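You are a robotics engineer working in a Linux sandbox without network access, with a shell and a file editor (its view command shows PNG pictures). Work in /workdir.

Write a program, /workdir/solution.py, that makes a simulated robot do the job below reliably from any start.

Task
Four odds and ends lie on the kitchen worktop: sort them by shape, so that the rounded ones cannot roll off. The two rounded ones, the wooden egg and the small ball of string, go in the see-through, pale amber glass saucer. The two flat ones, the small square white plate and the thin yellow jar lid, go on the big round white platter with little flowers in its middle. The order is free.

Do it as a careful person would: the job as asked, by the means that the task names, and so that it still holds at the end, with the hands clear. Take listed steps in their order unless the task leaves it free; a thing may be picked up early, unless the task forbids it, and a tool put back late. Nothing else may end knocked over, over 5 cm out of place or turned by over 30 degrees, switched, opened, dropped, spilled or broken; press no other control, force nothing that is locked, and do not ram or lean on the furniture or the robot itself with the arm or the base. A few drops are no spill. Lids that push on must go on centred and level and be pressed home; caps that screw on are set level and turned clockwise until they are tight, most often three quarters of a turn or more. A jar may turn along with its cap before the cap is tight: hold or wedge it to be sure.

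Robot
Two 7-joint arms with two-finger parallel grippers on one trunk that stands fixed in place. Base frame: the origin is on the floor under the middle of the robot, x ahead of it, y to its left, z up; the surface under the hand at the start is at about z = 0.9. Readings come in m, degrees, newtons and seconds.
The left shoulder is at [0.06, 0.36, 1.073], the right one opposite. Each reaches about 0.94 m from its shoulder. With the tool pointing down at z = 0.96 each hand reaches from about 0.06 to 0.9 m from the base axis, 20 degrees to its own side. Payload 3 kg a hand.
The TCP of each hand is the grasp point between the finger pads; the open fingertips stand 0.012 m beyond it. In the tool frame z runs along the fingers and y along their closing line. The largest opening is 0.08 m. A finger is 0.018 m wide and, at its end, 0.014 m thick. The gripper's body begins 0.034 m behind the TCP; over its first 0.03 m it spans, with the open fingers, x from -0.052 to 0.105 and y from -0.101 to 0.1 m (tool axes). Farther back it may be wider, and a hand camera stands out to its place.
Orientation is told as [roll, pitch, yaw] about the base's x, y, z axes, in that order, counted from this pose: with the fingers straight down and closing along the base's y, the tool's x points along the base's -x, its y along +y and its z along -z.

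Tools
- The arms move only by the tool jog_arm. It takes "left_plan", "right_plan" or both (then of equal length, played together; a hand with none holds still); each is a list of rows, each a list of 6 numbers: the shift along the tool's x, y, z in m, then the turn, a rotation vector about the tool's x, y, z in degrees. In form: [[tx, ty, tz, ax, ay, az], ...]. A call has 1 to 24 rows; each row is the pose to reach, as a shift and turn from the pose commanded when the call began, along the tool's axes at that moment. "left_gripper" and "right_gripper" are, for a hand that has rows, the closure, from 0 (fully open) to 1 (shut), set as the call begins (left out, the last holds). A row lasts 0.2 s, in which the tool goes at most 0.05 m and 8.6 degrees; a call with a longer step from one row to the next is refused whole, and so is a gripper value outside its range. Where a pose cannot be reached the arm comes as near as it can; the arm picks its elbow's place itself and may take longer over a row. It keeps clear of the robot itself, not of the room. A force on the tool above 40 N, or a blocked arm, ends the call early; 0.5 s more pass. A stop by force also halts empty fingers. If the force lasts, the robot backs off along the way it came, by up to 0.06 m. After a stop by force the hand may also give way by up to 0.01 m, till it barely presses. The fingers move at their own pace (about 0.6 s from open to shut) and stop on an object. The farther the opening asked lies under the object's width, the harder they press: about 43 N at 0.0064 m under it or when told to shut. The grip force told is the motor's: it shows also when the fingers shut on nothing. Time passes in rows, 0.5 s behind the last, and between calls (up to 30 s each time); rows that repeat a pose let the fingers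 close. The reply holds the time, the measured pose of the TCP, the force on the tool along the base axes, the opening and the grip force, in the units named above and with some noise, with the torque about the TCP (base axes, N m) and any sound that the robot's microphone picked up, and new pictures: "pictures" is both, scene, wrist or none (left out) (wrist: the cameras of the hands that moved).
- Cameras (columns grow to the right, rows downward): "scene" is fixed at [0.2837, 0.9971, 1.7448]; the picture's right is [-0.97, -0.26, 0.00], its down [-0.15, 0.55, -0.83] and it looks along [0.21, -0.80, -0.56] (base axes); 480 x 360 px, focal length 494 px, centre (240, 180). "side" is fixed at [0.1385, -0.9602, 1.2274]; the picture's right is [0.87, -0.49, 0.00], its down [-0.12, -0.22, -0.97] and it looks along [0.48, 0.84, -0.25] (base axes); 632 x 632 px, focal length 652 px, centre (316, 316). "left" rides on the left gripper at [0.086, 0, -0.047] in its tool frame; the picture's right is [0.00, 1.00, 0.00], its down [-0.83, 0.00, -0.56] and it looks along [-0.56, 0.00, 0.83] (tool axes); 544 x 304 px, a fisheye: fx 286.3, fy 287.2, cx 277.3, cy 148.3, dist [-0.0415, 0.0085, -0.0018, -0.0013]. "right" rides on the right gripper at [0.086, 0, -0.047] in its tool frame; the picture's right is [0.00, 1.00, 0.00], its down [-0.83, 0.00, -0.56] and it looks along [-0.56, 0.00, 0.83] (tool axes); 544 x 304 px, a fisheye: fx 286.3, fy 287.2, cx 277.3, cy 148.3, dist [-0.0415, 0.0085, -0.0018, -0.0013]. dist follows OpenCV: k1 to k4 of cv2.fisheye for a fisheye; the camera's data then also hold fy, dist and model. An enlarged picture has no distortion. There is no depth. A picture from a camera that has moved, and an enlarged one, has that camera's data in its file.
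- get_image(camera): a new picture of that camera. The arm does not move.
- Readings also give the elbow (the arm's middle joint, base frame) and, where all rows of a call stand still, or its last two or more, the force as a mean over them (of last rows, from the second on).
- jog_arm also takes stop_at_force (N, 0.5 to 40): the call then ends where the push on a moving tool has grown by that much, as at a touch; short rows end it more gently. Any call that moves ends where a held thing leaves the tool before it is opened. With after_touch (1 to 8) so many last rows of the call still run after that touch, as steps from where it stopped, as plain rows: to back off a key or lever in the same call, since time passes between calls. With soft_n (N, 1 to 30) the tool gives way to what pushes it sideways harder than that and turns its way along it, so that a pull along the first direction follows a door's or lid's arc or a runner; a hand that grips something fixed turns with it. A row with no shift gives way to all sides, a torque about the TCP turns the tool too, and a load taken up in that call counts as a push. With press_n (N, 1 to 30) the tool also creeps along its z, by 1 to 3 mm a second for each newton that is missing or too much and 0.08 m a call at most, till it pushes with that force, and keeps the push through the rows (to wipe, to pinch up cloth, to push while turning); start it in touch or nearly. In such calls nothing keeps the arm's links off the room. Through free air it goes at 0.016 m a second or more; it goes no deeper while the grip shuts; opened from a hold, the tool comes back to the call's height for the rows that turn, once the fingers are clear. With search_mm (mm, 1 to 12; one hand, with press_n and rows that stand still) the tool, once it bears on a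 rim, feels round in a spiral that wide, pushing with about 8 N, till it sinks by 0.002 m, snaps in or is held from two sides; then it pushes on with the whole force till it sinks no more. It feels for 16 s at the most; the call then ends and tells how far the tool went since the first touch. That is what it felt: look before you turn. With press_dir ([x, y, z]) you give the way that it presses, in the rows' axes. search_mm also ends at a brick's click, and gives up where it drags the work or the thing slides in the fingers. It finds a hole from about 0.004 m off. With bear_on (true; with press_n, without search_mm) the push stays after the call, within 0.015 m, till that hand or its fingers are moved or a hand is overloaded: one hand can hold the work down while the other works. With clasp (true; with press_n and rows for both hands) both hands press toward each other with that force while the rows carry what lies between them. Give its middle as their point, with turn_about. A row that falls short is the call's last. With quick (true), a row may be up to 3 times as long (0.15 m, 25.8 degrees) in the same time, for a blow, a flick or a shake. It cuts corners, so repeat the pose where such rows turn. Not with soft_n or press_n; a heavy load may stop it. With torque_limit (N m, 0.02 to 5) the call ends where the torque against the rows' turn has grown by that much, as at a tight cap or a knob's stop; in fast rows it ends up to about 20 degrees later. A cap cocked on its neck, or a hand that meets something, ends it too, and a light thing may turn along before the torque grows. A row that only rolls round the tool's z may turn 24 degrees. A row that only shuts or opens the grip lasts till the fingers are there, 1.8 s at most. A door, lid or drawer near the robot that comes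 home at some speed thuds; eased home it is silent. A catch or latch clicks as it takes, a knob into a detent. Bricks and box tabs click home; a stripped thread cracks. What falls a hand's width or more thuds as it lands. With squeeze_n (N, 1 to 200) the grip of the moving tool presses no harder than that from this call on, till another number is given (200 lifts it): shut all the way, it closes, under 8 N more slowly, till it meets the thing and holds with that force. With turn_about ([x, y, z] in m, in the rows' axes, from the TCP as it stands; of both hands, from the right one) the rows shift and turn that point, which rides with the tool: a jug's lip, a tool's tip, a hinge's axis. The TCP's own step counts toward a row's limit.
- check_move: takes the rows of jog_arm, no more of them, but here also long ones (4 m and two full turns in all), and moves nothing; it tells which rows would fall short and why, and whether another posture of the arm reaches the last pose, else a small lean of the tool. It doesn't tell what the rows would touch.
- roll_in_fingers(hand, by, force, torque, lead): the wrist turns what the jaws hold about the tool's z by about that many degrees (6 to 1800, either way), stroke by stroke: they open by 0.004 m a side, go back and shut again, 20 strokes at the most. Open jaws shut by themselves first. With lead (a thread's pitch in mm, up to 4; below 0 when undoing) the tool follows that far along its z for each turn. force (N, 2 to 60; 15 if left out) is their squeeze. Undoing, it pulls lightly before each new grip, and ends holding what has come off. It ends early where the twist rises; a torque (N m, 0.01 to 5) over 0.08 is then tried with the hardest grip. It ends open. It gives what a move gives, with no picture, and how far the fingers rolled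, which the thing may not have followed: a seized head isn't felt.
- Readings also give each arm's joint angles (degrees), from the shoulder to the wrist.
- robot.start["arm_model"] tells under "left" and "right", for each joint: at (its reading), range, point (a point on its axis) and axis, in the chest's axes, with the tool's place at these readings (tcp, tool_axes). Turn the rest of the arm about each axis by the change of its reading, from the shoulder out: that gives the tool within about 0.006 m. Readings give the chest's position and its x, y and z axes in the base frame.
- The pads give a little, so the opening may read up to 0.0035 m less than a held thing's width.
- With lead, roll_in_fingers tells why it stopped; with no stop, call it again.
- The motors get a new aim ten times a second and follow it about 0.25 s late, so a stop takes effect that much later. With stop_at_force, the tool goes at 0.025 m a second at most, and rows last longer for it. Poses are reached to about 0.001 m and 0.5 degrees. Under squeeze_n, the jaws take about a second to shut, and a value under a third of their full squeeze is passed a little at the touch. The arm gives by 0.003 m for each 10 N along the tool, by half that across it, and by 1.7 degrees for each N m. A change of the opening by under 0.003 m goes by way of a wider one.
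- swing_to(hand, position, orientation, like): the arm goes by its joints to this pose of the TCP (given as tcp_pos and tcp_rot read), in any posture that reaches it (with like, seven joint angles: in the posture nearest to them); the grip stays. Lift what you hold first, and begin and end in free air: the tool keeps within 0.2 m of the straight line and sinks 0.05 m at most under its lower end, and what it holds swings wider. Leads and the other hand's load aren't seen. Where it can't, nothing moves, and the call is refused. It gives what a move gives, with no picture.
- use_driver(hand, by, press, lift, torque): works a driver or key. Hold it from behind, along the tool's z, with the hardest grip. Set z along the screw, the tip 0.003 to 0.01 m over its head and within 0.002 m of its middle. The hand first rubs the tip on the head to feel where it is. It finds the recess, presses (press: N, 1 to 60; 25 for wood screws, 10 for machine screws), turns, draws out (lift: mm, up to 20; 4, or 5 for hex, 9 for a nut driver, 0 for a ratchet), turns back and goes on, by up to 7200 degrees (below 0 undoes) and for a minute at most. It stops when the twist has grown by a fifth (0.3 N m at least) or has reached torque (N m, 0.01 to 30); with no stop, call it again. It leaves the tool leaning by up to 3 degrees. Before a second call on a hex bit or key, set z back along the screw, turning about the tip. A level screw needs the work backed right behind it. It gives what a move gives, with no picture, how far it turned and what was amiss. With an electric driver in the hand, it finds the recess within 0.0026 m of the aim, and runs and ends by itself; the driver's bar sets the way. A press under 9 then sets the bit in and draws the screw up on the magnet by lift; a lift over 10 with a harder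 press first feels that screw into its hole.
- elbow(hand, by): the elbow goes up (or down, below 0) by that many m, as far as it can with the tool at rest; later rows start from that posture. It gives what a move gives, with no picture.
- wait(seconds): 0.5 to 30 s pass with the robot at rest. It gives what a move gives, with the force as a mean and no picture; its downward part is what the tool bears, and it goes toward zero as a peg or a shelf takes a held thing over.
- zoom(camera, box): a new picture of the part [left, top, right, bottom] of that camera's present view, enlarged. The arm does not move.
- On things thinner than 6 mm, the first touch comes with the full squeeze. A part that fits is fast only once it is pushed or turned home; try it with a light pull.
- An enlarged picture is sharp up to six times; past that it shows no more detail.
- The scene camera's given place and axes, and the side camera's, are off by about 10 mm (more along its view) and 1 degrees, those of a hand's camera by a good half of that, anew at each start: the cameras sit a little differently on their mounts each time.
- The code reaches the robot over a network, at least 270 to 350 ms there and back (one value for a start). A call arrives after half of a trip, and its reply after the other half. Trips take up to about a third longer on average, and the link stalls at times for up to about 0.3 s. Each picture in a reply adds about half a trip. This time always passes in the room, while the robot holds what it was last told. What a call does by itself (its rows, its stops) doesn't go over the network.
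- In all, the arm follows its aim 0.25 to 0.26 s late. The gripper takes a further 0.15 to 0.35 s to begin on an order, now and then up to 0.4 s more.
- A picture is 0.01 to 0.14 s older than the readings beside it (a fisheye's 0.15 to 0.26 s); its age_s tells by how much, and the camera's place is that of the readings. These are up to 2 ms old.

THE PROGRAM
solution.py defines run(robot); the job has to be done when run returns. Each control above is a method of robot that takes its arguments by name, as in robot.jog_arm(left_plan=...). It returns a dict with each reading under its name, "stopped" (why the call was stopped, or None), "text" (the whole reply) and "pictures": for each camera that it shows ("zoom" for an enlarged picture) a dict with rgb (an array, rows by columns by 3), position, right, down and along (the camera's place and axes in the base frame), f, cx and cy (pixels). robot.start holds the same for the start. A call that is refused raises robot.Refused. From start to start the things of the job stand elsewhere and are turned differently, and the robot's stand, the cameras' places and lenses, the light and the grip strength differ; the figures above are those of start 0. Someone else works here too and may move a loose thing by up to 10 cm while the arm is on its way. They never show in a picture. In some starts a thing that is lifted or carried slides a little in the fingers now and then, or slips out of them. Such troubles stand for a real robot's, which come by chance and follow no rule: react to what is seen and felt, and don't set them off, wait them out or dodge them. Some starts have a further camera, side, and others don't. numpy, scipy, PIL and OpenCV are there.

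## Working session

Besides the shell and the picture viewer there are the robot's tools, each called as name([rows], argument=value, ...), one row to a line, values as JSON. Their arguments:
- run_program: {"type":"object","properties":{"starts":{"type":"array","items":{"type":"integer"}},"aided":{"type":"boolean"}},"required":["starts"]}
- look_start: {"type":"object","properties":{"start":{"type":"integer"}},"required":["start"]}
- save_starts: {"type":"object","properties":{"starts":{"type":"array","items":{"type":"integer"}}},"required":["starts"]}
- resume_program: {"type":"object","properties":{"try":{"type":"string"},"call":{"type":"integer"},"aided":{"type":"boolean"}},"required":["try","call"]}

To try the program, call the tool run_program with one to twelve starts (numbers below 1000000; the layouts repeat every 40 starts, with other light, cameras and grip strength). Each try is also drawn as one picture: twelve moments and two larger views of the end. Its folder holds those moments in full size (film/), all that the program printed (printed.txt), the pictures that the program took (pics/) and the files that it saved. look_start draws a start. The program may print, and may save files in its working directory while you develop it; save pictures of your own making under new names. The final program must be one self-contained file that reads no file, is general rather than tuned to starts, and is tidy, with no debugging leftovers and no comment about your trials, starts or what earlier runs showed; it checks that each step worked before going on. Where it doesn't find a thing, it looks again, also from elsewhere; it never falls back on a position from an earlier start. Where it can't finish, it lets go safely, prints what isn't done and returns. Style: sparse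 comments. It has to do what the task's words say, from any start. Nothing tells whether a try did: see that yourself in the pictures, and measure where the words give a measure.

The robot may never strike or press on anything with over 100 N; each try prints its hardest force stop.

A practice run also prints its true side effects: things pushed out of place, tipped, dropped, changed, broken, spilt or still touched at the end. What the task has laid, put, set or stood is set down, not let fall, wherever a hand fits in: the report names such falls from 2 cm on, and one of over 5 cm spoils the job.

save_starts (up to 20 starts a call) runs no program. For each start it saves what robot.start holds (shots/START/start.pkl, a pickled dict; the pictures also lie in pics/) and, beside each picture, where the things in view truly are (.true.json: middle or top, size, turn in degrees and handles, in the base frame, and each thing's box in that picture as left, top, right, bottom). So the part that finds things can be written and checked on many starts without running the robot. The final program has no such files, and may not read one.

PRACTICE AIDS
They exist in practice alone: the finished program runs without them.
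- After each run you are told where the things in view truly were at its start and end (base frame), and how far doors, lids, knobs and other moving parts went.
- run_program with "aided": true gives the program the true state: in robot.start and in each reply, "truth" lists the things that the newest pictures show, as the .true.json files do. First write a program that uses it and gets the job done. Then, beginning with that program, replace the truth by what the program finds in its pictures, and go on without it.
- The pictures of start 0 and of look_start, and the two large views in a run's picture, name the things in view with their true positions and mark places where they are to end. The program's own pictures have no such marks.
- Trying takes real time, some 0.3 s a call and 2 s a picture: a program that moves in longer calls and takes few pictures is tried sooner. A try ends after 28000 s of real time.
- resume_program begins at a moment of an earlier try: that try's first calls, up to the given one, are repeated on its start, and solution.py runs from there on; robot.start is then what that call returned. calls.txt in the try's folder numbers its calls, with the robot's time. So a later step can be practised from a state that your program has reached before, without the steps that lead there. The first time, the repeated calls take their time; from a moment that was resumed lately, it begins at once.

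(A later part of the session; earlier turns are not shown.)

```bash
cd /workdir; mkdir -p dev; cat > dev/common.py <<'E'
import pickle, json, glob, numpy as np
NAMES={'darning egg':'egg','amber glass saucer':'saucer','small ball of kitchen string':'ball','pulp tray':'tray','floral cake platter':'platter','spare jar lid':'lid'}
def load(s):
    d=pickle.load(open(f'/workdir/shots/{s}/start.pkl','rb'))
    T={};O=[]
    for f in glob.glob(f'/workdir/shots/{s}/pics/*.true.json'):
        for t in json.load(open(f))['things']:
            if t['name'] in NAMES: T[NAMES[t['name']]]=t
            elif not any(o['name']==t['name'] and o['centre']==t['centre'] for o in O): O.append(t)
    return d,T,O
E
python3 -c "
import sys; sys.path.insert(0,'dev')
from common import *
for s in range(40):
    d,T,O=load(s)
    print(s, list(d['pictures']), d['left_tcp_pos'], d['left_tcp_rot'], d['right_tcp_pos'],d['right_tcp_rot'], d['chest position'], d['pictures']['scene']['position'])
    for k in ['egg','ball','lid','tray','saucer','platter']:
        t=T.get(k)
        print('    ',k, t and (t['centre'],t['size'],t['yaw'],t['tilt'],t['foot_top_z']))
"
```

```text
0 ['scene', 'right', 'left', 'side'] [0.5594, 0.1634, 1.1978] [0.0, 0.0, 0.0] [0.5358, -0.3865, 1.1885] [0.0, 0.0, 0.0] [-0.0001, 0.0, 1.073] [0.2837 0.9971 1.7448]
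     egg ([0.78, -0.189, 0.92], [0.042, 0.06, 0.04], 176.0, 0, [0.9, 0.94])
     ball ([0.911, -0.317, 0.921], [0.04, 0.04, 0.042], -14.0, 0, [0.9, 0.942])
     lid ([0.575, 0.299, 0.905], [0.078, 0.078, 0.011], -11.0, 0, [0.9, 0.911])
     tray ([0.6, -0.21, 0.905], [0.1, 0.1, 0.01], -180.0, 0, [0.9, 0.91])
     saucer ([0.606, -0.021, 0.911], [0.158, 0.154, 0.021], 14.0, 0, [0.9, 0.921])
     platter ([0.703, -0.428, 0.911], [0.3, 0.292, 0.022], -180.0, 0, [0.9, 0.922])
1 ['scene', 'right', 'left', 'side'] [0.3764, 0.4089, 1.1479] [0.0, 0.0, 0.0] [0.4834, 0.0419, 1.2057] [0.0, 0.0, 0.0] [0.0, 0.0, 1.0731] [ 0.3477 -0.7874  1.683 ]
     egg ([0.45, 0.336, 0.92], [0.042, 0.06, 0.04], 136.0, 0, [0.9, 0.94])
     ball ([0.711, 0.428, 0.921], [0.04, 0.04, 0.042], -96.0, 0, [0.9, 0.942])
     lid ([0.315, 0.638, 0.905], [0.078, 0.078, 0.011], -170.0, 0, [0.9, 0.911])
     tray ([0.573, 0.276, 0.905], [0.1, 0.1, 0.01], -135.0, 0, [0.9, 0.91])
     saucer ([0.382, 0.467, 0.911], [0.158, 0.154, 0.021], -52.0, 0, [0.9, 0.921])
     platter ([0.8, 0.195, 0.911], [0.3, 0.292, 0.022], -135.0, 0, [0.9, 0.922])
2 ['scene', 'right', 'left', 'side'] [0.5888, 0.1763, 1.1718] [0.0, 0.0, 0.0] [0.5122, -0.287, 1.2053] [0.0, 0.0, 0.0] [-0.0, -0.0001, 1.073] [ 0.634  -0.8863  1.6221]
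     egg ([0.778, -0.207, 0.92], [0.042, 0.06, 0.04], 45.0, 0, [0.9, 0.94])
     ball ([0.895, -0.313, 0.921], [0.04, 0.04, 0.042], -69.0, 0, [0.9, 0.942])
     lid ([0.682, 0.282, 0.905], [0.078, 0.078, 0.011], -1.0, 0, [0.9, 0.911])
     tray ([0.639, -0.204, 0.905], [0.1, 0.1, 0.01], 105.0, 0, [0.9, 0.91])
     saucer ([0.626, -0.01, 0.911], [0.158, 0.154, 0.021], -103.0, 0, [0.9, 0.921])
     platter ([0.703, -0.428, 0.911], [0.3, 0.292, 0.022], -180.0, 0, [0.9, 0.922])
3 ['scene', 'right', 'left', 'side'] [0.5825, 0.1121, 1.2207] [0.0, 0.0, 0.0] [0.5174, -0.3639, 1.2082] [0.0, 0.0, 0.0] [-0.0, 0.0001, 1.0731] [ 0.4486 -0.9209  2.0567]
     egg ([0.761, -0.202, 0.92], [0.042, 0.06, 0.04], 42.0, 0, [0.9, 0.94])
     ball ([0.834, -0.192, 0.921], [0.04, 0.04, 0.042], 73.0, 0, [0.9, 0.942])
     lid ([0.645, 0.207, 0.905], [0.078, 0.078, 0.011], 35.0, 0, [0.9, 0.911])
     tray ([0.6, -0.21, 0.905], [0.1, 0.1, 0.01], -180.0, 0, [0.9, 0.91])
     saucer ([0.6, -0.06, 0.911], [0.158, 0.154, 0.021], -2.0, 0, [0.9, 0.921])
     platter ([0.703, -0.428, 0.911], [0.3, 0.292, 0.022], -180.0, 0, [0.9, 0.922])
4 ['scene', 'right', 'left', 'side'] [0.6548, 0.1954, 1.1927] [0.0, 0.0, 0.0] [0.5467, -0.3099, 1.1477] [0.0, 0.0, 0.0] [-0.0001, -0.0002, 1.0731] [ 0.6051 -0.7326  1.7807]
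     egg ([0.735, -0.214, 0.92], [0.042, 0.06, 0.04], -50.0, 0, [0.9, 0.94])
     ball ([0.837, -0.215, 0.921], [0.04, 0.04, 0.042], -47.0, 0, [0.9, 0.942])
     lid ([0.649, 0.296, 0.905], [0.078, 0.078, 0.011], 53.0, 0, [0.9, 0.911])
     tray ([0.622, -0.214, 0.905], [0.1, 0.1, 0.01], -176.0, 0, [0.9, 0.91])
     saucer ([0.609, 0.001, 0.911], [0.158, 0.154, 0.021], -82.0, 0, [0.9, 0.921])
     platter ([0.703, -0.428, 0.911], [0.3, 0.292, 0.022], -180.0, 0, [0.9, 0.922])
5 ['scene', 'right', 'left', 'side'] [0.5389, 0.0857, 1.1707] [0.0, 0.0, 0.0] [0.4887, -0.3409, 1.2152] [0.0, 0.0, 0.0] [0.0, -0.0001, 1.0731] [ 0.5174 -0.7473  1.81  ]
     egg ([0.763, -0.236, 0.92], [0.042, 0.06, 0.04], -97.0, 0, [0.9, 0.94])
     ball ([0.919, -0.237, 0.921], [0.04, 0.04, 0.042], -101.0, 0, [0.9, 0.942])
     lid ([0.657, 0.104, 0.905], [0.078, 0.078, 0.011], -108.0, 0, [0.9, 0.911])
     tray ([0.65, -0.26, 0.905], [0.1, 0.1, 0.01], -180.0, 0, [0.9, 0.91])
     saucer ([0.67, -0.05, 0.911], [0.158, 0.154, 0.021], -9.0, 0, [0.9, 0.921])
     platter ([0.753, -0.478, 0.911], [0.3, 0.292, 0.022], -180.0, 0, [0.9, 0.922])
6 ['scene', 'right', 'left', 'side'] [0.5724, 0.1109, 1.1486] [0.0, 0.0, 0.0] [0.4461, -0.3308, 1.1219] [0.0, 0.0, 0.0] [0.0001, -0.0, 1.0733] [0.6627 0.6105 1.5345]
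     egg ([0.702, -0.216, 0.92], [0.042, 0.06, 0.04], 153.0, 0, [0.9, 0.94])
     ball ([0.891, -0.35, 0.921], [0.04, 0.04, 0.042], 93.0, 0, [0.9, 0.942])
     lid ([0.572, 0.13, 0.905], [0.078, 0.078, 0.011], 26.0, 0, [0.9, 0.911])
     tray ([0.6, -0.21, 0.905], [0.1, 0.1, 0.01], 180.0, 0, [0.9, 0.91])
     saucer ([0.612, -0.043, 0.911], [0.158, 0.154, 0.021], 173.0, 0, [0.9, 0.921])
     platter ([0.703, -0.428, 0.911], [0.3, 0.292, 0.022], 180.0, 0, [0.9, 0.922])
7 ['scene', 'right', 'left', 'side'] [0.554, 0.1337, 1.1491] [0.0, 0.0, 0.0] [0.4868, -0.2906, 1.196] [0.0, 0.0, 0.0] [0.0001, -0.0001, 1.0731] [ 0.0369 -0.6786  1.556 ]
     egg ([0.722, -0.209, 0.92], [0.042, 0.06, 0.04], -18.0, 0, [0.9, 0.94])
     ball ([0.801, -0.189, 0.921], [0.04, 0.04, 0.042], 53.0, 0, [0.9, 0.942])
     lid ([0.64, 0.236, 0.905], [0.078, 0.078, 0.011], -148.0, 0, [0.9, 0.911])
     tray ([0.6, -0.21, 0.905], [0.1, 0.1, 0.01], -180.0, 0, [0.9, 0.91])
     saucer ([0.609, -0.024, 0.911], [0.158, 0.154, 0.021], -53.0, 0, [0.9, 0.921])
     platter ([0.703, -0.428, 0.911], [0.3, 0.292, 0.022], -180.0, 0, [0.9, 0.922])
8 ['scene', 'right', 'left', 'side'] [0.5363, 0.1023, 1.129] [0.0, 0.0, 0.0] [0.4977, -0.4115, 1.1976] [0.0, 0.0, 0.0] [-0.0, 0.0001, 1.0731] [ 0.5181 -0.8569  1.6576]
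     egg ([0.85, -0.218, 0.92], [0.042, 0.06, 0.04], -114.0, 0, [0.9, 0.94])
     ball ([0.899, -0.342, 0.921], [0.04, 0.04, 0.042], 107.0, 0, [0.9, 0.942])
     lid ([0.662, 0.318, 0.905], [0.078, 0.078, 0.011], -16.0, 0, [0.9, 0.911])
     tray ([0.6, -0.21, 0.905], [0.1, 0.1, 0.01], -180.0, 0, [0.9, 0.91])
     saucer ([0.633, -0.063, 0.911], [0.158, 0.154, 0.021], 180.0, 0, [0.9, 0.921])
     platter ([0.703, -0.428, 0.911], [0.3, 0.292, 0.022], -180.0, 0, [0.9, 0.922])
9 ['scene', 'right', 'left', 'side'] [0.3324, 0.0485, 1.1417] [0.0, 0.0, 0.0] [0.4129, -0.3218, 1.1348] [0.0, 0.0, 0.0] [-0.0001, -0.0, 1.0731] [ 0.5952 -0.8478  1.7718]
     egg ([0.698, -0.251, 0.92], [0.042, 0.06, 0.04], 16.0, 0, [0.9, 0.94])
     ball ([0.87, -0.232, 0.921], [0.04, 0.04, 0.042], 55.0, 0, [0.9, 0.942])
     lid ([0.58, 0.239, 0.905], [0.078, 0.078, 0.011], -7.0, 0, [0.9, 0.911])
     tray ([0.6, -0.26, 0.905], [0.1, 0.1, 0.01], 180.0, 0, [0.9, 0.91])
     saucer ([0.633, -0.113, 0.911], [0.158, 0.154, 0.021], 180.0, 0, [0.9, 0.921])
     platter ([0.703, -0.478, 0.911], [0.3, 0.292, 0.022], 180.0, 0, [0.9, 0.922])
10 ['scene', 'right', 'left', 'side'] [0.6595, 0.2228, 1.1336] [0.0, 0.0, 0.0] [0.6034, -0.3495, 1.1411] [0.0, 0.0, 0.0] [-0.0, -0.0001, 1.073] [0.1042 0.6335 2.0455]
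     egg ([0.757, -0.226, 0.92], [0.042, 0.06, 0.04], 95.0, 0, [0.9, 0.94])
     ball ([0.922, -0.142, 0.921], [0.04, 0.04, 0.042], -84.0, 0, [0.9, 0.942])
     lid ([0.571, 0.293, 0.905], [0.078, 0.078, 0.011], 44.0, 0, [0.9, 0.911])
     tray ([0.6, -0.21, 0.905], [0.1, 0.1, 0.01], 180.0, 0, [0.9, 0.91])
     saucer ([0.66, -0.02, 0.911], [0.158, 0.154, 0.021], -176.0, 0, [0.9, 0.921])
     platter ([0.703, -0.428, 0.911], [0.3, 0.292, 0.022], 180.0, 0, [0.9, 0.922])
11 ['scene', 'right', 'left', 'side'] [0.5819, 0.064, 1.2281] [0.0, 0.0, 0.0] [0.5118, -0.4447, 1.1421] [0.0, 0.1, 0.0] [0.0001, -0.0, 1.0731] [ 0.5093 -0.8779  1.7083]
     egg ([0.948, -0.366, 0.92], [0.042, 0.06, 0.04], 86.0, 0, [0.9, 0.94])
     ball ([0.917, -0.246, 0.921], [0.04, 0.04, 0.042], 59.0, 0, [0.9, 0.942])
     lid ([0.659, 0.164, 0.905], [0.078, 0.078, 0.011], 140.0, 0, [0.9, 0.911])
     tray ([0.65, -0.26, 0.905], [0.1, 0.1, 0.01], -180.0, 0, [0.9, 0.91])
     saucer ([0.683, -0.113, 0.911], [0.158, 0.154, 0.021], 180.0, 0, [0.9, 0.921])
     platter ([0.753, -0.478, 0.911], [0.3, 0.292, 0.022], -180.0, 0, [0.9, 0.922])
12 ['scene', 'right', 'left', 'side'] [0.523, 0.1102, 1.2095] [0.0, 0.0, 0.0] [0.4076, -0.3553, 1.1296] [0.0, 0.0, -0.1] [-0.0002, -0.0001, 1.073] [ 0.5643 -0.8244  1.6961]
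     egg ([0.711, -0.231, 0.92], [0.042, 0.06, 0.04], 80.0, 0, [0.9, 0.94])
     ball ([0.873, -0.211, 0.921], [0.04, 0.04, 0.042], -100.0, 0, [0.9, 0.942])
     lid ([0.636, 0.135, 0.905], [0.078, 0.078, 0.011], -166.0, 0, [0.9, 0.911])
     tray ([0.6, -0.21, 0.905], [0.1, 0.1, 0.01], 180.0, 0, [0.9, 0.91])
     saucer ([0.598, -0.021, 0.911], [0.158, 0.154, 0.021], -168.0, 0, [0.9, 0.921])
     platter ([0.703, -0.428, 0.911], [0.3, 0.292, 0.022], 180.0, 0, [0.9, 0.922])
13 ['scene', 'right', 'left', 'side'] [0.3341, 0.0353, 1.1661] [0.0, 0.0, 0.0] [0.4936, -0.3089, 1.2131] [0.0, 0.0, 0.0] [-0.0002, -0.0001, 1.0732] [ 0.5402 -0.8618  1.6272]
     egg ([0.71, -0.223, 0.92], [0.042, 0.06, 0.04], 176.0, 0, [0.9, 0.94])
     ball ([0.865, -0.196, 0.921], [0.04, 0.04, 0.042], 141.0, 0, [0.9, 0.942])
     lid ([0.72, 0.254, 0.905], [0.078, 0.078, 0.011], -86.0, 0, [0.9, 0.911])
     tray ([0.6, -0.21, 0.905], [0.1, 0.1, 0.01], -180.0, 0, [0.9, 0.91])
     saucer ([0.606, -0.056, 0.911], [0.158, 0.154, 0.021], -87.0, 0, [0.9, 0.921])
     platter ([0.703, -0.428, 0.911], [0.3, 0.292, 0.022], -180.0, 0, [0.9, 0.922])
14 ['scene', 'right', 'left', 'side'] [0.6665, 0.2063, 1.1838] [0.0, 0.0, 0.0] [0.5748, -0.3364, 1.1965] [0.0, 0.0, 0.0] [-0.0, 0.0, 1.0731] [ 0.5254 -0.8216  1.7155]
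     egg ([0.696, -0.193, 0.92], [0.042, 0.06, 0.04], -170.0, 0, [0.9, 0.94])
     ball ([0.827, -0.148, 0.921], [0.04, 0.04, 0.042], -133.0, 0, [0.9, 0.942])
     lid ([0.751, 0.261, 0.905], [0.078, 0.078, 0.011], 79.0, 0, [0.9, 0.911])
     tray ([0.584, -0.209, 0.905], [0.1, 0.1, 0.01], 3.0, 0, [0.9, 0.91])
     saucer ([0.619, 0.024, 0.911], [0.158, 0.154, 0.021], 87.0, 0, [0.9, 0.921])
     platter ([0.703, -0.428, 0.911], [0.3, 0.292, 0.022], 180.0, 0, [0.9, 0.922])
15 ['scene', 'right', 'left', 'side'] [0.669, 0.1627, 1.1928] [0.0, 0.0, 0.0] [0.4423, -0.2861, 1.1688] [0.0, 0.0, 0.0] [0.0, 0.0, 1.0729] [ 0.0052 -0.6679  1.5633]
     egg ([0.701, -0.224, 0.92], [0.042, 0.06, 0.04], 179.0, 0, [0.9, 0.94])
     ball ([0.863, -0.211, 0.921], [0.04, 0.04, 0.042], 54.0, 0, [0.9, 0.942])
     lid ([0.587, 0.174, 0.905], [0.078, 0.078, 0.011], 56.0, 0, [0.9, 0.911])
     tray ([0.6, -0.21, 0.905], [0.1, 0.1, 0.01], -180.0, 0, [0.9, 0.91])
     saucer ([0.633, -0.063, 0.911], [0.158, 0.154, 0.021], 180.0, 0, [0.9, 0.921])
     platter ([0.703, -0.428, 0.911], [0.3, 0.292, 0.022], -180.0, 0, [0.9, 0.922])
16 ['scene', 'right', 'left', 'side'] [0.6466, 0.1809, 1.1373] [0.0, 0.0, 0.0] [0.4412, -0.2667, 1.1596] [0.0, 0.0, 0.0] [-0.0, -0.0, 1.073] [ 0.6477 -0.8567  1.7018]
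     egg ([0.75, -0.202, 0.92], [0.042, 0.06, 0.04], -109.0, 0, [0.9, 0.94])
     ball ([0.907, -0.321, 0.921], [0.04, 0.04, 0.042], -128.0, 0, [0.9, 0.942])
     lid ([0.621, 0.276, 0.905], [0.078, 0.078, 0.011], -10.0, 0, [0.9, 0.911])
     tray ([0.6, -0.21, 0.905], [0.1, 0.1, 0.01], 180.0, 0, [0.9, 0.91])
     saucer ([0.62, -0.061, 0.911], [0.158, 0.154, 0.021], -173.0, 0, [0.9, 0.921])
     platter ([0.703, -0.428, 0.911], [0.3, 0.292, 0.022], 180.0, 0, [0.9, 0.922])
17 ['scene', 'right', 'left', 'side'] [0.6246, 0.154, 1.2002] [0.0, 0.0, 0.0] [0.4639, -0.3791, 1.2222] [0.0, 0.0, 0.0] [0.0001, 0.0001, 1.073] [ 0.6082 -0.9105  1.6436]
     egg ([0.73, -0.25, 0.92], [0.042, 0.06, 0.04], -180.0, 0, [0.9, 0.94])
     ball ([0.831, -0.194, 0.921], [0.04, 0.04, 0.042], 47.0, 0, [0.9, 0.942])
     lid ([0.722, 0.24, 0.905], [0.078, 0.078, 0.011], 170.0, 0, [0.9, 0.911])
     tray ([0.6, -0.26, 0.905], [0.1, 0.1, 0.01], -180.0, 0, [0.9, 0.91])
     saucer ([0.636, 0.023, 0.911], [0.158, 0.154, 0.021], -84.0, 0, [0.9, 0.921])
     platter ([0.703, -0.478, 0.911], [0.3, 0.292, 0.022], -180.0, 0, [0.9, 0.922])
18 ['scene', 'right', 'left', 'side'] [0.3333, 0.0414, 1.1198] [0.0, 0.0, 0.0] [0.4427, -0.3453, 1.1884] [0.0, 0.0, 0.0] [0.0001, 0.0, 1.073] [0.6191 0.7651 1.6661]
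     egg ([0.701, -0.236, 0.92], [0.042, 0.06, 0.04], 175.0, 0, [0.9, 0.94])
     ball ([0.793, -0.22, 0.921], [0.04, 0.04, 0.042], -68.0, 0, [0.9, 0.942])
     lid ([0.688, 0.028, 0.905], [0.078, 0.078, 0.011], -10.0, 0, [0.9, 0.911])
     tray ([0.6, -0.26, 0.905], [0.1, 0.1, 0.01], -180.0, 0, [0.9, 0.91])
     saucer ([0.633, -0.113, 0.911], [0.158, 0.154, 0.021], 180.0, 0, [0.9, 0.921])
     platter ([0.703, -0.478, 0.911], [0.3, 0.292, 0.022], -180.0, 0, [0.9, 0.922])
19 ['scene', 'right', 'left', 'side'] [0.3344, 0.0305, 1.1656] [0.0, 0.0, -0.1] [0.437, -0.3018, 1.1343] [0.0, 0.0, 0.0] [0.0001, -0.0001, 1.0729] [0.6564 0.4854 1.5268]
     egg ([0.783, -0.282, 0.92], [0.042, 0.06, 0.04], 9.0, 0, [0.9, 0.94])
     ball ([0.843, -0.195, 0.921], [0.04, 0.04, 0.042], -114.0, 0, [0.9, 0.942])
     lid ([0.673, 0.062, 0.905], [0.078, 0.078, 0.011], -170.0, 0, [0.9, 0.911])
     tray ([0.65, -0.26, 0.905], [0.1, 0.1, 0.01], 180.0, 0, [0.9, 0.91])
     saucer ([0.683, -0.113, 0.911], [0.158, 0.154, 0.021], 180.0, 0, [0.9, 0.921])
     platter ([0.753, -0.478, 0.911], [0.3, 0.292, 0.022], 180.0, 0, [0.9, 0.922])
20 ['scene', 'right', 'left', 'side'] [0.3326, 0.0475, 1.1335] [0.0, 0.0, -0.1] [0.4966, -0.3365, 1.2222] [0.0, 0.0, -0.1] [0.0001, -0.0001, 1.073] [0.6602 0.4679 1.8473]
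     egg ([0.692, -0.246, 0.92], [0.042, 0.06, 0.04], -90.0, 0, [0.9, 0.94])
     ball ([0.796, -0.222, 0.921], [0.04, 0.04, 0.042], -140.0, 0, [0.9, 0.942])
     lid ([0.561, 0.293, 0.905], [0.078, 0.078, 0.011], -9.0, 0, [0.9, 0.911])
     tray ([0.6, -0.21, 0.905], [0.1, 0.1, 0.01], 180.0, 0, [0.9, 0.91])
     saucer ([0.633, -0.063, 0.911], [0.158, 0.154, 0.021], 180.0, 0, [0.9, 0.921])
     platter ([0.703, -0.428, 0.911], [0.3, 0.292, 0.022], 180.0, 0, [0.9, 0.922])
21 ['scene', 'right', 'left', 'side'] [0.6429, 0.1802, 1.1484] [0.0, 0.0, 0.0] [0.5014, -0.3099, 1.1564] [0.0, 0.0, 0.0] [0.0001, -0.0001, 1.0729] [ 0.6581 -1.0128  2.0203]
     egg ([0.701, -0.231, 0.92], [0.042, 0.06, 0.04], 49.0, 0, [0.9, 0.94])
     ball ([0.782, -0.182, 0.921], [0.04, 0.04, 0.042], 29.0, 0, [0.9, 0.942])
     lid ([0.606, 0.25, 0.905], [0.078, 0.078, 0.011], -101.0, 0, [0.9, 0.911])
     tray ([0.6, -0.21, 0.905], [0.1, 0.1, 0.01], -180.0, 0, [0.9, 0.91])
     saucer ([0.659, -0.033, 0.911], [0.158, 0.154, 0.021], 93.0, 0, [0.9, 0.921])
     platter ([0.703, -0.428, 0.911], [0.3, 0.292, 0.022], -180.0, 0, [0.9, 0.922])
22 ['scene', 'right', 'left', 'side'] [0.6392, 0.1387, 1.1217] [0.0, 0.0, 0.0] [0.4402, -0.3421, 1.1966] [0.0, 0.0, 0.0] [-0.0001, -0.0, 1.0731] [ 0.6376 -0.8371  1.652 ]
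     egg ([0.905, -0.316, 0.92], [0.042, 0.06, 0.04], 44.0, 0, [0.9, 0.94])
     ball ([0.78, -0.216, 0.921], [0.04, 0.04, 0.042], -154.0, 0, [0.9, 0.942])
     lid ([0.687, 0.105, 0.905], [0.078, 0.078, 0.011], 35.0, 0, [0.9, 0.911])
     tray ([0.568, -0.213, 0.905], [0.1, 0.1, 0.01], 0.0, 0, [0.9, 0.91])
     saucer ([0.633, -0.063, 0.911], [0.158, 0.154, 0.021], 180.0, 0, [0.9, 0.921])
     platter ([0.703, -0.428, 0.911], [0.3, 0.292, 0.022], 180.0, 0, [0.9, 0.922])
23 ['scene', 'right', 'left', 'side'] [0.6537, 0.1614, 1.1525] [0.0, 0.0, 0.0] [0.4449, -0.2615, 1.2031] [0.0, 0.0, 0.0] [0.0002, 0.0001, 1.0731] [ 0.5617 -0.955   2.0207]
     egg ([0.775, -0.218, 0.92], [0.042, 0.06, 0.04], -142.0, 0, [0.9, 0.94])
     ball ([0.906, -0.233, 0.921], [0.04, 0.04, 0.042], -150.0, 0, [0.9, 0.942])
     lid ([0.736, 0.178, 0.905], [0.078, 0.078, 0.011], -48.0, 0, [0.9, 0.911])
     tray ([0.65, -0.21, 0.905], [0.1, 0.1, 0.01], -180.0, 0, [0.9, 0.91])
     saucer ([0.652, -0.034, 0.911], [0.158, 0.154, 0.021], -19.0, 0, [0.9, 0.921])
     platter ([0.753, -0.428, 0.911], [0.3, 0.292, 0.022], -180.0, 0, [0.9, 0.922])
24 ['scene', 'right', 'left', 'side'] [0.4323, 0.486, 1.1766] [0.0, 0.0, 0.0] [0.4823, 0.0524, 1.1512] [0.0, 0.0, 0.0] [0.0, 0.0001, 1.0728] [ 0.9743 -0.0792  1.7082]
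     egg ([0.578, 0.324, 0.92], [0.042, 0.06, 0.04], 2.0, 0, [0.9, 0.94])
     ball ([0.624, 0.403, 0.921], [0.04, 0.04, 0.042], -97.0, 0, [0.9, 0.942])
     lid ([0.223, 0.701, 0.905], [0.078, 0.078, 0.011], 107.0, 0, [0.9, 0.911])
     tray ([0.477, 0.439, 0.905], [0.1, 0.1, 0.01], -163.0, 0, [0.9, 0.91])
     saucer ([0.324, 0.526, 0.911], [0.158, 0.154, 0.021], -39.0, 0, [0.9, 0.921])
     platter ([0.764, 0.23, 0.911], [0.3, 0.292, 0.022], -135.0, 0, [0.9, 0.922])
25 ['scene', 'right', 'left', 'side'] [0.6177, 0.0752, 1.224] [0.0, 0.0, 0.0] [0.5649, -0.3687, 1.1891] [0.0, 0.0, 0.0] [0.0001, 0.0001, 1.073] [0.2697 0.9185 1.7587]
     egg ([0.708, -0.192, 0.92], [0.042, 0.06, 0.04], -144.0, 0, [0.9, 0.94])
     ball ([0.787, -0.156, 0.921], [0.04, 0.04, 0.042], -156.0, 0, [0.9, 0.942])
     lid ([0.568, 0.248, 0.905], [0.078, 0.078, 0.011], 178.0, 0, [0.9, 0.911])
     tray ([0.6, -0.21, 0.905], [0.1, 0.1, 0.01], -180.0, 0, [0.9, 0.91])
     saucer ([0.633, -0.063, 0.911], [0.158, 0.154, 0.021], 180.0, 0, [0.9, 0.921])
     platter ([0.703, -0.428, 0.911], [0.3, 0.292, 0.022], -180.0, 0, [0.9, 0.922])
26 ['scene', 'right', 'left', 'side'] [0.5671, 0.1004, 1.2087] [0.0, 0.0, 0.0] [0.4416, -0.2872, 1.1649] [0.0, 0.0, 0.0] [-0.0, 0.0, 1.073] [ 0.3812 -0.9234  1.5673]
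     egg ([0.743, -0.22, 0.92], [0.042, 0.06, 0.04], -128.0, 0, [0.9, 0.94])
     ball ([0.823, -0.198, 0.921], [0.04, 0.04, 0.042], 102.0, 0, [0.9, 0.942])
     lid ([0.566, 0.101, 0.905], [0.078, 0.078, 0.011], 20.0, 0, [0.9, 0.911])
     tray ([0.591, -0.212, 0.905], [0.1, 0.1, 0.01], 170.0, 0, [0.9, 0.91])
     saucer ([0.633, -0.063, 0.911], [0.158, 0.154, 0.021], 180.0, 0, [0.9, 0.921])
     platter ([0.703, -0.428, 0.911], [0.3, 0.292, 0.022], -180.0, 0, [0.9, 0.922])
27 ['scene', 'right', 'left', 'side'] [0.533, 0.0316, 1.1553] [0.0, 0.0, 0.0] [0.4834, -0.3707, 1.1871] [0.0, 0.0, 0.0] [-0.0, -0.0, 1.073] [ 0.5995 -0.7232  1.832 ]
     egg ([0.738, -0.276, 0.92], [0.042, 0.06, 0.04], 105.0, 0, [0.9, 0.94])
     ball ([0.86, -0.27, 0.921], [0.04, 0.04, 0.042], 175.0, 0, [0.9, 0.942])
     lid ([0.66, 0.232, 0.905], [0.078, 0.078, 0.011], 91.0, 0, [0.9, 0.911])
     tray ([0.6, -0.26, 0.905], [0.1, 0.1, 0.01], -180.0, 0, [0.9, 0.91])
     saucer ([0.633, -0.113, 0.911], [0.158, 0.154, 0.021], 180.0, 0, [0.9, 0.921])
     platter ([0.703, -0.478, 0.911], [0.3, 0.292, 0.022], -180.0, 0, [0.9, 0.922])
28 ['scene', 'right', 'left', 'side'] [0.5955, 0.1711, 1.1465] [0.0, 0.0, 0.0] [0.4796, -0.2886, 1.1469] [0.0, 0.0, 0.0] [0.0002, -0.0001, 1.073] [ 0.6644 -0.8055  1.7344]
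     egg ([0.777, -0.228, 0.92], [0.042, 0.06, 0.04], 35.0, 0, [0.9, 0.94])
     ball ([0.722, -0.098, 0.921], [0.04, 0.04, 0.042], 47.0, 0, [0.9, 0.942])
     lid ([0.623, 0.244, 0.905], [0.078, 0.078, 0.011], 155.0, 0, [0.9, 0.911])
     tray ([0.65, -0.21, 0.905], [0.1, 0.1, 0.01], -180.0, 0, [0.9, 0.91])
     saucer ([0.658, 0.053, 0.911], [0.158, 0.154, 0.021], -152.0, 0, [0.9, 0.921])
     platter ([0.753, -0.428, 0.911], [0.3, 0.292, 0.022], -180.0, 0, [0.9, 0.922])
29 ['scene', 'right', 'left', 'side'] [0.6601, 0.1723, 1.1608] [0.0, 0.0, 0.0] [0.4594, -0.3241, 1.1447] [0.0, 0.0, 0.0] [0.0, 0.0, 1.0729] [ 0.4252 -0.9185  1.5284]
     egg ([0.71, -0.232, 0.92], [0.042, 0.06, 0.04], 6.0, 0, [0.9, 0.94])
     ball ([0.861, -0.202, 0.921], [0.04, 0.04, 0.042], 2.0, 0, [0.9, 0.942])
     lid ([0.651, 0.129, 0.905], [0.078, 0.078, 0.011], 69.0, 0, [0.9, 0.911])
     tray ([0.6, -0.21, 0.905], [0.1, 0.1, 0.01], -180.0, 0, [0.9, 0.91])
     saucer ([0.633, -0.063, 0.911], [0.158, 0.154, 0.021], 180.0, 0, [0.9, 0.921])
     platter ([0.703, -0.428, 0.911], [0.3, 0.292, 0.022], -180.0, 0, [0.9, 0.922])
30 ['scene', 'right', 'left', 'side'] [0.5133, 0.0968, 1.2278] [0.0, 0.0, 0.0] [0.4458, -0.338, 1.1944] [0.0, 0.0, 0.0] [0.0002, 0.0, 1.0731] [ 0.6416 -0.9223  1.5464]
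     egg ([0.693, -0.229, 0.92], [0.042, 0.06, 0.04], 5.0, 0, [0.9, 0.94])
     ball ([0.84, -0.179, 0.921], [0.04, 0.04, 0.042], -106.0, 0, [0.9, 0.942])
     lid ([0.668, 0.296, 0.905], [0.078, 0.078, 0.011], -166.0, 0, [0.9, 0.911])
     tray ([0.6, -0.21, 0.905], [0.1, 0.1, 0.01], -180.0, 0, [0.9, 0.91])
     saucer ([0.633, -0.063, 0.911], [0.158, 0.154, 0.021], 180.0, 0, [0.9, 0.921])
     platter ([0.703, -0.428, 0.911], [0.3, 0.292, 0.022], -180.0, 0, [0.9, 0.922])
31 ['scene', 'right', 'left', 'side'] [0.5961, 0.1368, 1.1624] [0.0, 0.0, 0.0] [0.4138, -0.3111, 1.1184] [0.0, 0.0, 0.0] [0.0001, -0.0002, 1.0728] [ 0.6358 -0.9672  2.056 ]
     egg ([0.713, -0.22, 0.92], [0.042, 0.06, 0.04], 70.0, 0, [0.9, 0.94])
     ball ([0.846, -0.191, 0.921], [0.04, 0.04, 0.042], -46.0, 0, [0.9, 0.942])
     lid ([0.626, 0.307, 0.905], [0.078, 0.078, 0.011], 132.0, 0, [0.9, 0.911])
     tray ([0.6, -0.21, 0.905], [0.1, 0.1, 0.01], 180.0, 0, [0.9, 0.91])
     saucer ([0.651, -0.048, 0.911], [0.158, 0.154, 0.021], -85.0, 0, [0.9, 0.921])
     platter ([0.703, -0.428, 0.911], [0.3, 0.292, 0.022], 180.0, 0, [0.9, 0.922])
32 ['scene', 'right', 'left', 'side'] [0.5109, 0.1664, 1.1202] [0.0, 0.0, 0.0] [0.5946, -0.3189, 1.2229] [0.0, 0.0, 0.0] [0.0001, -0.0, 1.073] [0.5102 0.4827 1.8306]
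     egg ([0.802, -0.213, 0.92], [0.042, 0.06, 0.04], -30.0, 0, [0.9, 0.94])
     ball ([0.923, -0.155, 0.921], [0.04, 0.04, 0.042], -96.0, 0, [0.9, 0.942])
     lid ([0.637, 0.311, 0.905], [0.078, 0.078, 0.011], -84.0, 0, [0.9, 0.911])
     tray ([0.659, -0.212, 0.905], [0.1, 0.1, 0.01], -86.0, 0, [0.9, 0.91])
     saucer ([0.684, 0.069, 0.911], [0.158, 0.154, 0.021], -145.0, 0, [0.9, 0.921])
     platter ([0.753, -0.428, 0.911], [0.3, 0.292, 0.022], -180.0, 0, [0.9, 0.922])
33 ['scene', 'right', 'left', 'side'] [0.4846, 0.0245, 1.1807] [0.0, 0.0, 0.0] [0.4708, -0.3861, 1.228] [0.0, 0.0, 0.0] [0.0001, 0.0001, 1.0729] [0.6631 0.4497 1.6999]
     egg ([0.706, -0.255, 0.92], [0.042, 0.06, 0.04], -137.0, 0, [0.9, 0.94])
     ball ([0.858, -0.291, 0.921], [0.04, 0.04, 0.042], -160.0, 0, [0.9, 0.942])
     lid ([0.743, 0.15, 0.905], [0.078, 0.078, 0.011], 55.0, 0, [0.9, 0.911])
     tray ([0.6, -0.26, 0.905], [0.1, 0.1, 0.01], -180.0, 0, [0.9, 0.91])
     saucer ([0.602, -0.025, 0.911], [0.158, 0.154, 0.021], 172.0, 0, [0.9, 0.921])
     platter ([0.703, -0.478, 0.911], [0.3, 0.292, 0.022], -180.0, 0, [0.9, 0.922])
34 ['scene', 'right', 'left', 'side'] [0.334, 0.0356, 1.1387] [0.0, 0.0, 0.0] [0.4929, -0.4225, 1.1583] [0.0, 0.0, 0.0] [0.0001, 0.0, 1.0732] [ 0.6039 -0.7393  1.8246]
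     egg ([0.758, -0.276, 0.92], [0.042, 0.06, 0.04], 150.0, 0, [0.9, 0.94])
     ball ([0.859, -0.264, 0.921], [0.04, 0.04, 0.042], 119.0, 0, [0.9, 0.942])
     lid ([0.623, 0.15, 0.905], [0.078, 0.078, 0.011], 94.0, 0, [0.9, 0.911])
     tray ([0.65, -0.26, 0.905], [0.1, 0.1, 0.01], -180.0, 0, [0.9, 0.91])
     saucer ([0.683, -0.113, 0.911], [0.158, 0.154, 0.021], 180.0, 0, [0.9, 0.921])
     platter ([0.753, -0.478, 0.911], [0.3, 0.292, 0.022], -180.0, 0, [0.9, 0.922])
35 ['scene', 'right', 'left', 'side'] [0.584, 0.1286, 1.1767] [0.0, 0.0, 0.0] [0.5946, -0.3271, 1.1853] [0.0, 0.0, 0.0] [-0.0001, 0.0001, 1.073] [0.6797 0.5304 1.7798]
     egg ([0.847, -0.148, 0.92], [0.042, 0.06, 0.04], -180.0, 0, [0.9, 0.94])
     ball ([0.886, -0.232, 0.921], [0.04, 0.04, 0.042], 152.0, 0, [0.9, 0.942])
     lid ([0.63, 0.286, 0.905], [0.078, 0.078, 0.011], -67.0, 0, [0.9, 0.911])
     tray ([0.65, -0.21, 0.905], [0.1, 0.1, 0.01], -180.0, 0, [0.9, 0.91])
     saucer ([0.683, -0.063, 0.911], [0.158, 0.154, 0.021], 180.0, 0, [0.9, 0.921])
     platter ([0.753, -0.428, 0.911], [0.3, 0.292, 0.022], -180.0, 0, [0.9, 0.922])
36 ['scene', 'right', 'left', 'side'] [0.5353, 0.109, 1.2268] [0.0, 0.0, 0.0] [0.4688, -0.3326, 1.2025] [0.0, 0.0, 0.0] [-0.0, 0.0, 1.0731] [ 0.0088 -0.965   1.871 ]
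     egg ([0.689, -0.22, 0.92], [0.042, 0.06, 0.04], 7.0, 0, [0.9, 0.94])
     ball ([0.834, -0.145, 0.921], [0.04, 0.04, 0.042], -101.0, 0, [0.9, 0.942])
     lid ([0.59, 0.33, 0.905], [0.078, 0.078, 0.011], 137.0, 0, [0.9, 0.911])
     tray ([0.6, -0.21, 0.905], [0.1, 0.1, 0.01], 180.0, 0, [0.9, 0.91])
     saucer ([0.616, 0.048, 0.911], [0.158, 0.154, 0.021], 23.0, 0, [0.9, 0.921])
     platter ([0.703, -0.428, 0.911], [0.3, 0.292, 0.022], 180.0, 0, [0.9, 0.922])
37 ['scene', 'right', 'left', 'side'] [0.3928, 0.4645, 1.2214] [0.0, 0.0, 0.0] [0.3341, 0.0356, 1.1811] [0.0, 0.0, 0.0] [0.0, -0.0001, 1.073] [ 0.6459 -0.3687  1.6458]
     egg ([0.561, 0.437, 0.92], [0.042, 0.06, 0.04], 72.0, 0, [0.9, 0.94])
     ball ([0.508, 0.489, 0.921], [0.04, 0.04, 0.042], 147.0, 0, [0.9, 0.942])
     lid ([0.193, 0.718, 0.905], [0.078, 0.078, 0.011], -144.0, 0, [0.9, 0.911])
     tray ([0.537, 0.311, 0.905], [0.1, 0.1, 0.01], -135.0, 0, [0.9, 0.91])
     saucer ([0.323, 0.566, 0.911], [0.158, 0.154, 0.021], 157.0, 0, [0.9, 0.921])
     platter ([0.764, 0.23, 0.911], [0.3, 0.292, 0.022], -135.0, 0, [0.9, 0.922])
38 ['scene', 'right', 'left', 'side'] [0.3342, 0.0325, 1.1555] [0.0, 0.0, -0.1] [0.427, -0.3725, 1.1907] [0.0, 0.0, 0.0] [0.0, -0.0, 1.0729] [0.5569 0.5391 1.6323]
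     egg ([0.718, -0.274, 0.92], [0.042, 0.06, 0.04], -7.0, 0, [0.9, 0.94])
     ball ([0.78, -0.202, 0.921], [0.04, 0.04, 0.042], 65.0, 0, [0.9, 0.942])
     lid ([0.631, 0.175, 0.905], [0.078, 0.078, 0.011], -31.0, 0, [0.9, 0.911])
     tray ([0.6, -0.26, 0.905], [0.1, 0.1, 0.01], 180.0, 0, [0.9, 0.91])
     saucer ([0.621, -0.098, 0.911], [0.158, 0.154, 0.021], 74.0, 0, [0.9, 0.921])
     platter ([0.703, -0.478, 0.911], [0.3, 0.292, 0.022], 180.0, 0, [0.9, 0.922])
39 ['scene', 'right', 'left', 'side'] [0.5256, 0.1204, 1.1367] [0.0, 0.0, 0.0] [0.4464, -0.3224, 1.1774] [0.0, 0.0, 0.0] [-0.0001, -0.0002, 1.0728] [ 0.6666 -0.8994  1.6202]
     egg ([0.767, -0.23, 0.92], [0.042, 0.06, 0.04], -24.0, 0, [0.9, 0.94])
     ball ([0.854, -0.171, 0.921], [0.04, 0.04, 0.042], 140.0, 0, [0.9, 0.942])
     lid ([0.615, 0.191, 0.905], [0.078, 0.078, 0.011], 125.0, 0, [0.9, 0.911])
     tray ([0.6, -0.21, 0.905], [0.1, 0.1, 0.01], -180.0, 0, [0.9, 0.91])
     saucer ([0.652, -0.016, 0.911], [0.158, 0.154, 0.021], -98.0, 0, [0.9, 0.921])
     platter ([0.703, -0.428, 0.911], [0.3, 0.292, 0.022], -180.0, 0, [0.9, 0.922])
```

```bash
cd /workdir; mkdir -p view; python3 -c "
import sys; sys.path.insert(0,'dev')
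from common import *
import cv2
for g in range(0,40,4):
    rows=[]
    for s in range(g,g+4):
        d,T,O=load(s)
        P=d['pictures']
        ims=[]
        for c in ['right','left','scene','side']:
            im=P[c]['rgb']; h=304; im=cv2.resize(im,(int(im.shape[1]*h/im.shape[0]),h),interpolation=cv2.INTER_AREA)
            ims.append(im)
        r=np.hstack(ims).copy(); cv2.putText(r,str(s),(5,25),0,0.9,(0,255,0),2)
        rows.append(r)
    w=max(r.shape[1] for r in rows)
    rows=[np.pad(r,((0,0),(0,w-r.shape[1]),(0,0))) for r in rows]
    cv2.imwrite(f'view/m{g}.png',np.vstack(rows)[...,::-1])
for s in range(40):
    d,T,O=load(s)
    print(s,{c:(p['rgb'].shape,p['f']) for c,p in d['pictures'].items()})
" | head -12
```

```text
0 {'scene': ((360, 480, 3), 494.5), 'right': ((304, 544, 3), 286.3), 'left': ((304, 544, 3), 286.3), 'side': ((632, 632, 3), 652.5)}
1 {'scene': ((360, 480, 3), 494.5), 'right': ((304, 544, 3), 286.3), 'left': ((304, 544, 3), 286.3), 'side': ((632, 632, 3), 858.4)}
2 {'scene': ((360, 480, 3), 438.7), 'right': ((304, 544, 3), 286.3), 'left': ((304, 544, 3), 286.3), 'side': ((632, 632, 3), 697.1)}
3 {'scene': ((360, 480, 3), 472.2), 'right': ((304, 544, 3), 286.3), 'left': ((304, 544, 3), 286.3), 'side': ((632, 632, 3), 633.7)}
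4 {'scene': ((360, 480, 3), 316.4), 'right': ((304, 544, 3), 286.3), 'left': ((304, 544, 3), 286.3), 'side': ((632, 632, 3), 712.8)}
5 {'scene': ((360, 480, 3), 345.0), 'right': ((304, 544, 3), 286.3), 'left': ((304, 544, 3), 286.3), 'side': ((632, 632, 3), 868.2)}
6 {'scene': ((360, 480, 3), 430.9), 'right': ((304, 544, 3), 286.3), 'left': ((304, 544, 3), 286.3), 'side': ((632, 632, 3), 868.2)}
7 {'scene': ((360, 480, 3), 464.1), 'right': ((304, 544, 3), 286.3), 'left': ((304, 544, 3), 286.3), 'side': ((632, 632, 3), 868.2)}
8 {'scene': ((360, 480, 3), 328.2), 'right': ((304, 544, 3), 286.3), 'left': ((304, 544, 3), 286.3), 'side': ((632, 632, 3), 708.5)}
9 {'scene': ((360, 480, 3), 329.2), 'right': ((304, 544, 3), 286.3), 'left': ((304, 544, 3), 286.3), 'side': ((632, 632, 3), 868.2)}
10 {'scene': ((360, 480, 3), 494.5), 'right': ((304, 544, 3), 286.3), 'left': ((304, 544, 3), 286.3), 'side': ((632, 632, 3), 767.0)}
11 {'scene': ((360, 480, 3), 350.1), 'right': ((304, 544, 3), 286.3), 'left': ((304, 544, 3), 286.3), 'side': ((632, 632, 3), 868.2)}
```

View /workdir/view/m0.png

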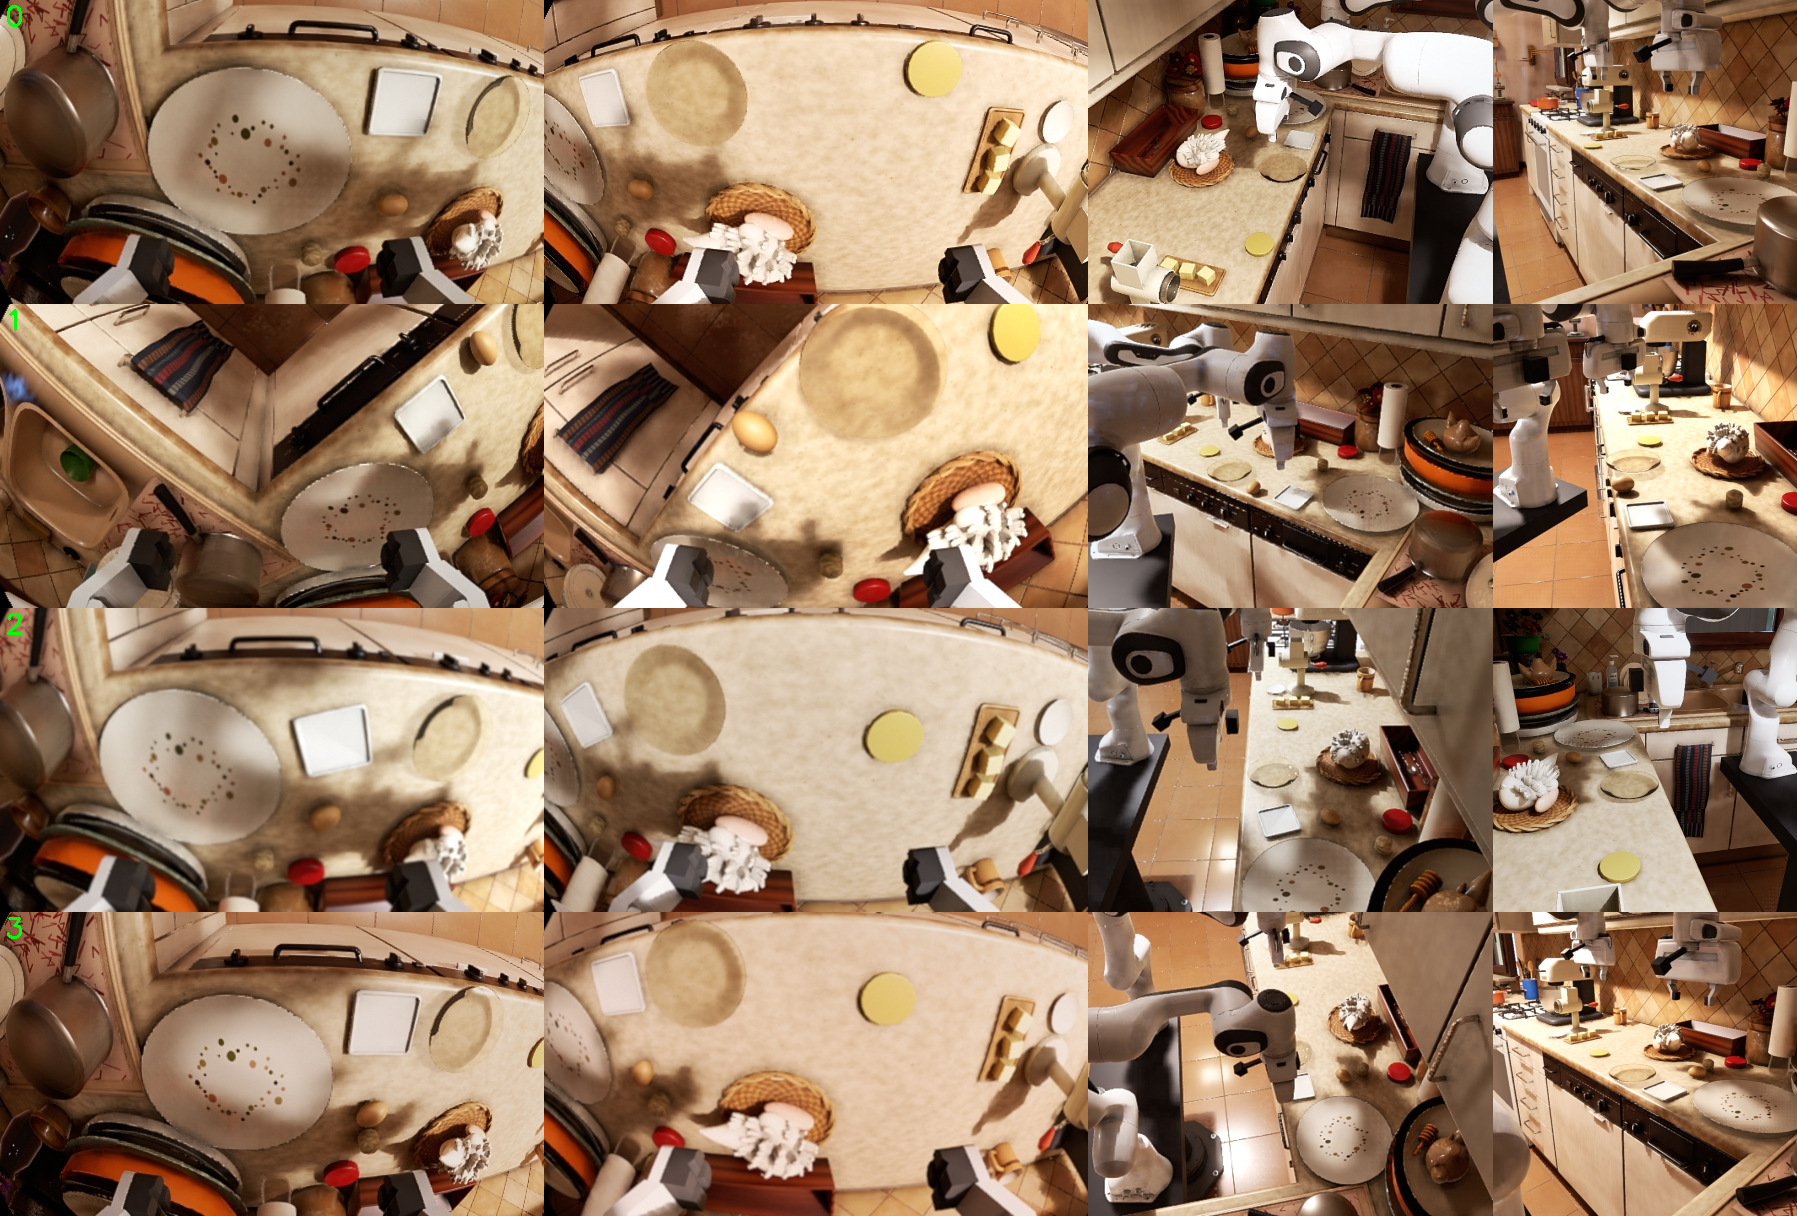

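```bash
cd /workdir; python3 -c "
import sys; sys.path.insert(0,'dev')
from common import *
for s in [0,1,5,24,37]:
    d,T,O=load(s)
    print(s)
    for t in O: print('   ',t['name'],t['centre'],t.get('size'),t.get('yaw'),t.get('foot_top_z'))
"
```

```text
0
    upturned steel saucepan [0.52, -0.663, 0.962] [0.304, 0.168, 0.097] 156.0 [0.914, 1.011]
    honey dipper [0.869, -0.555, 1.087] [0.1, 0.028, 0.033] -140.0 [1.071, 1.104]
    cheese cube [0.66, 0.44, 0.919] [0.034, 0.03, 0.028] 162.0 [0.905, 0.933]
    murex shell [0.858, 0.016, 0.963] [0.202, 0.11, 0.109] -118.0 [0.908, 1.017]
    dishwasher programme dial [0.539, -0.429, 0.782] None None None
    cheese cube [0.71, 0.44, 0.919] [0.034, 0.03, 0.028] -171.0 [0.905, 0.933]
    washing machine temperature dial [0.539, 0.139, 0.774] None None None
    washing machine spin dial [0.539, 0.214, 0.774] None None None
    small cheese board [0.71, 0.44, 0.904] [0.08, 0.17, 0.008] -90.0 [0.9, 0.908]
    pottery dove [0.9, -0.62, 1.118] [0.197, 0.1, 0.095] -138.0 [1.071, 1.166]
1
    murex shell [0.596, 0.618, 0.963] [0.202, 0.11, 0.109] -73.0 [0.908, 1.017]
    washing machine programme dial [0.35, 0.413, 0.772] None None None
    washing machine temperature dial [0.283, 0.48, 0.774] None None None
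    wicker table mat [0.59, 0.64, 0.904] [0.204, 0.204, 0.008] -135.0 [0.9, 0.908]
    dishwasher start button [0.451, 0.318, 0.755] None None None
    dishwasher load dial [0.487, 0.276, 0.768] None None None
    washing machine spin dial [0.23, 0.533, 0.774] None None None
5
    washing machine temperature dial [0.589, 0.089, 0.774] None None None
    washing machine spin dial [0.589, 0.164, 0.774] None None None
    washing machine programme dial [0.589, -0.006, 0.772] None None None
    cheese cube [0.71, 0.39, 0.919] [0.034, 0.03, 0.028] 162.0 [0.905, 0.933]
    washing machine start button [0.594, 0.244, 0.772] None None None
    murex shell [0.908, -0.034, 0.963] [0.202, 0.11, 0.109] -118.0 [0.908, 1.017]
24
    murex shell [0.56, 0.653, 0.963] [0.202, 0.11, 0.109] -73.0 [0.908, 1.017]
    wicker table mat [0.555, 0.675, 0.904] [0.204, 0.204, 0.008] -135.0 [0.9, 0.908]
    upturned steel saucepan [0.801, -0.066, 0.962] [0.304, 0.168, 0.097] -159.0 [0.914, 1.011]
    dishwasher programme dial [0.649, 0.114, 0.782] None None None
    washing machine programme dial [0.315, 0.448, 0.772] None None None
    left tilt-out flap [0.55, -0.175, 0.787] None None None
    dishwasher start button [0.416, 0.354, 0.755] None None None
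    washing machine temperature dial [0.248, 0.515, 0.774] None None None
    dishwasher load dial [0.451, 0.311, 0.768] None None None
37
    murex shell [0.56, 0.653, 0.963] [0.202, 0.11, 0.109] -73.0 [0.908, 1.017]
    wicker table mat [0.555, 0.675, 0.904] [0.204, 0.204, 0.008] -135.0 [0.9, 0.908]
```

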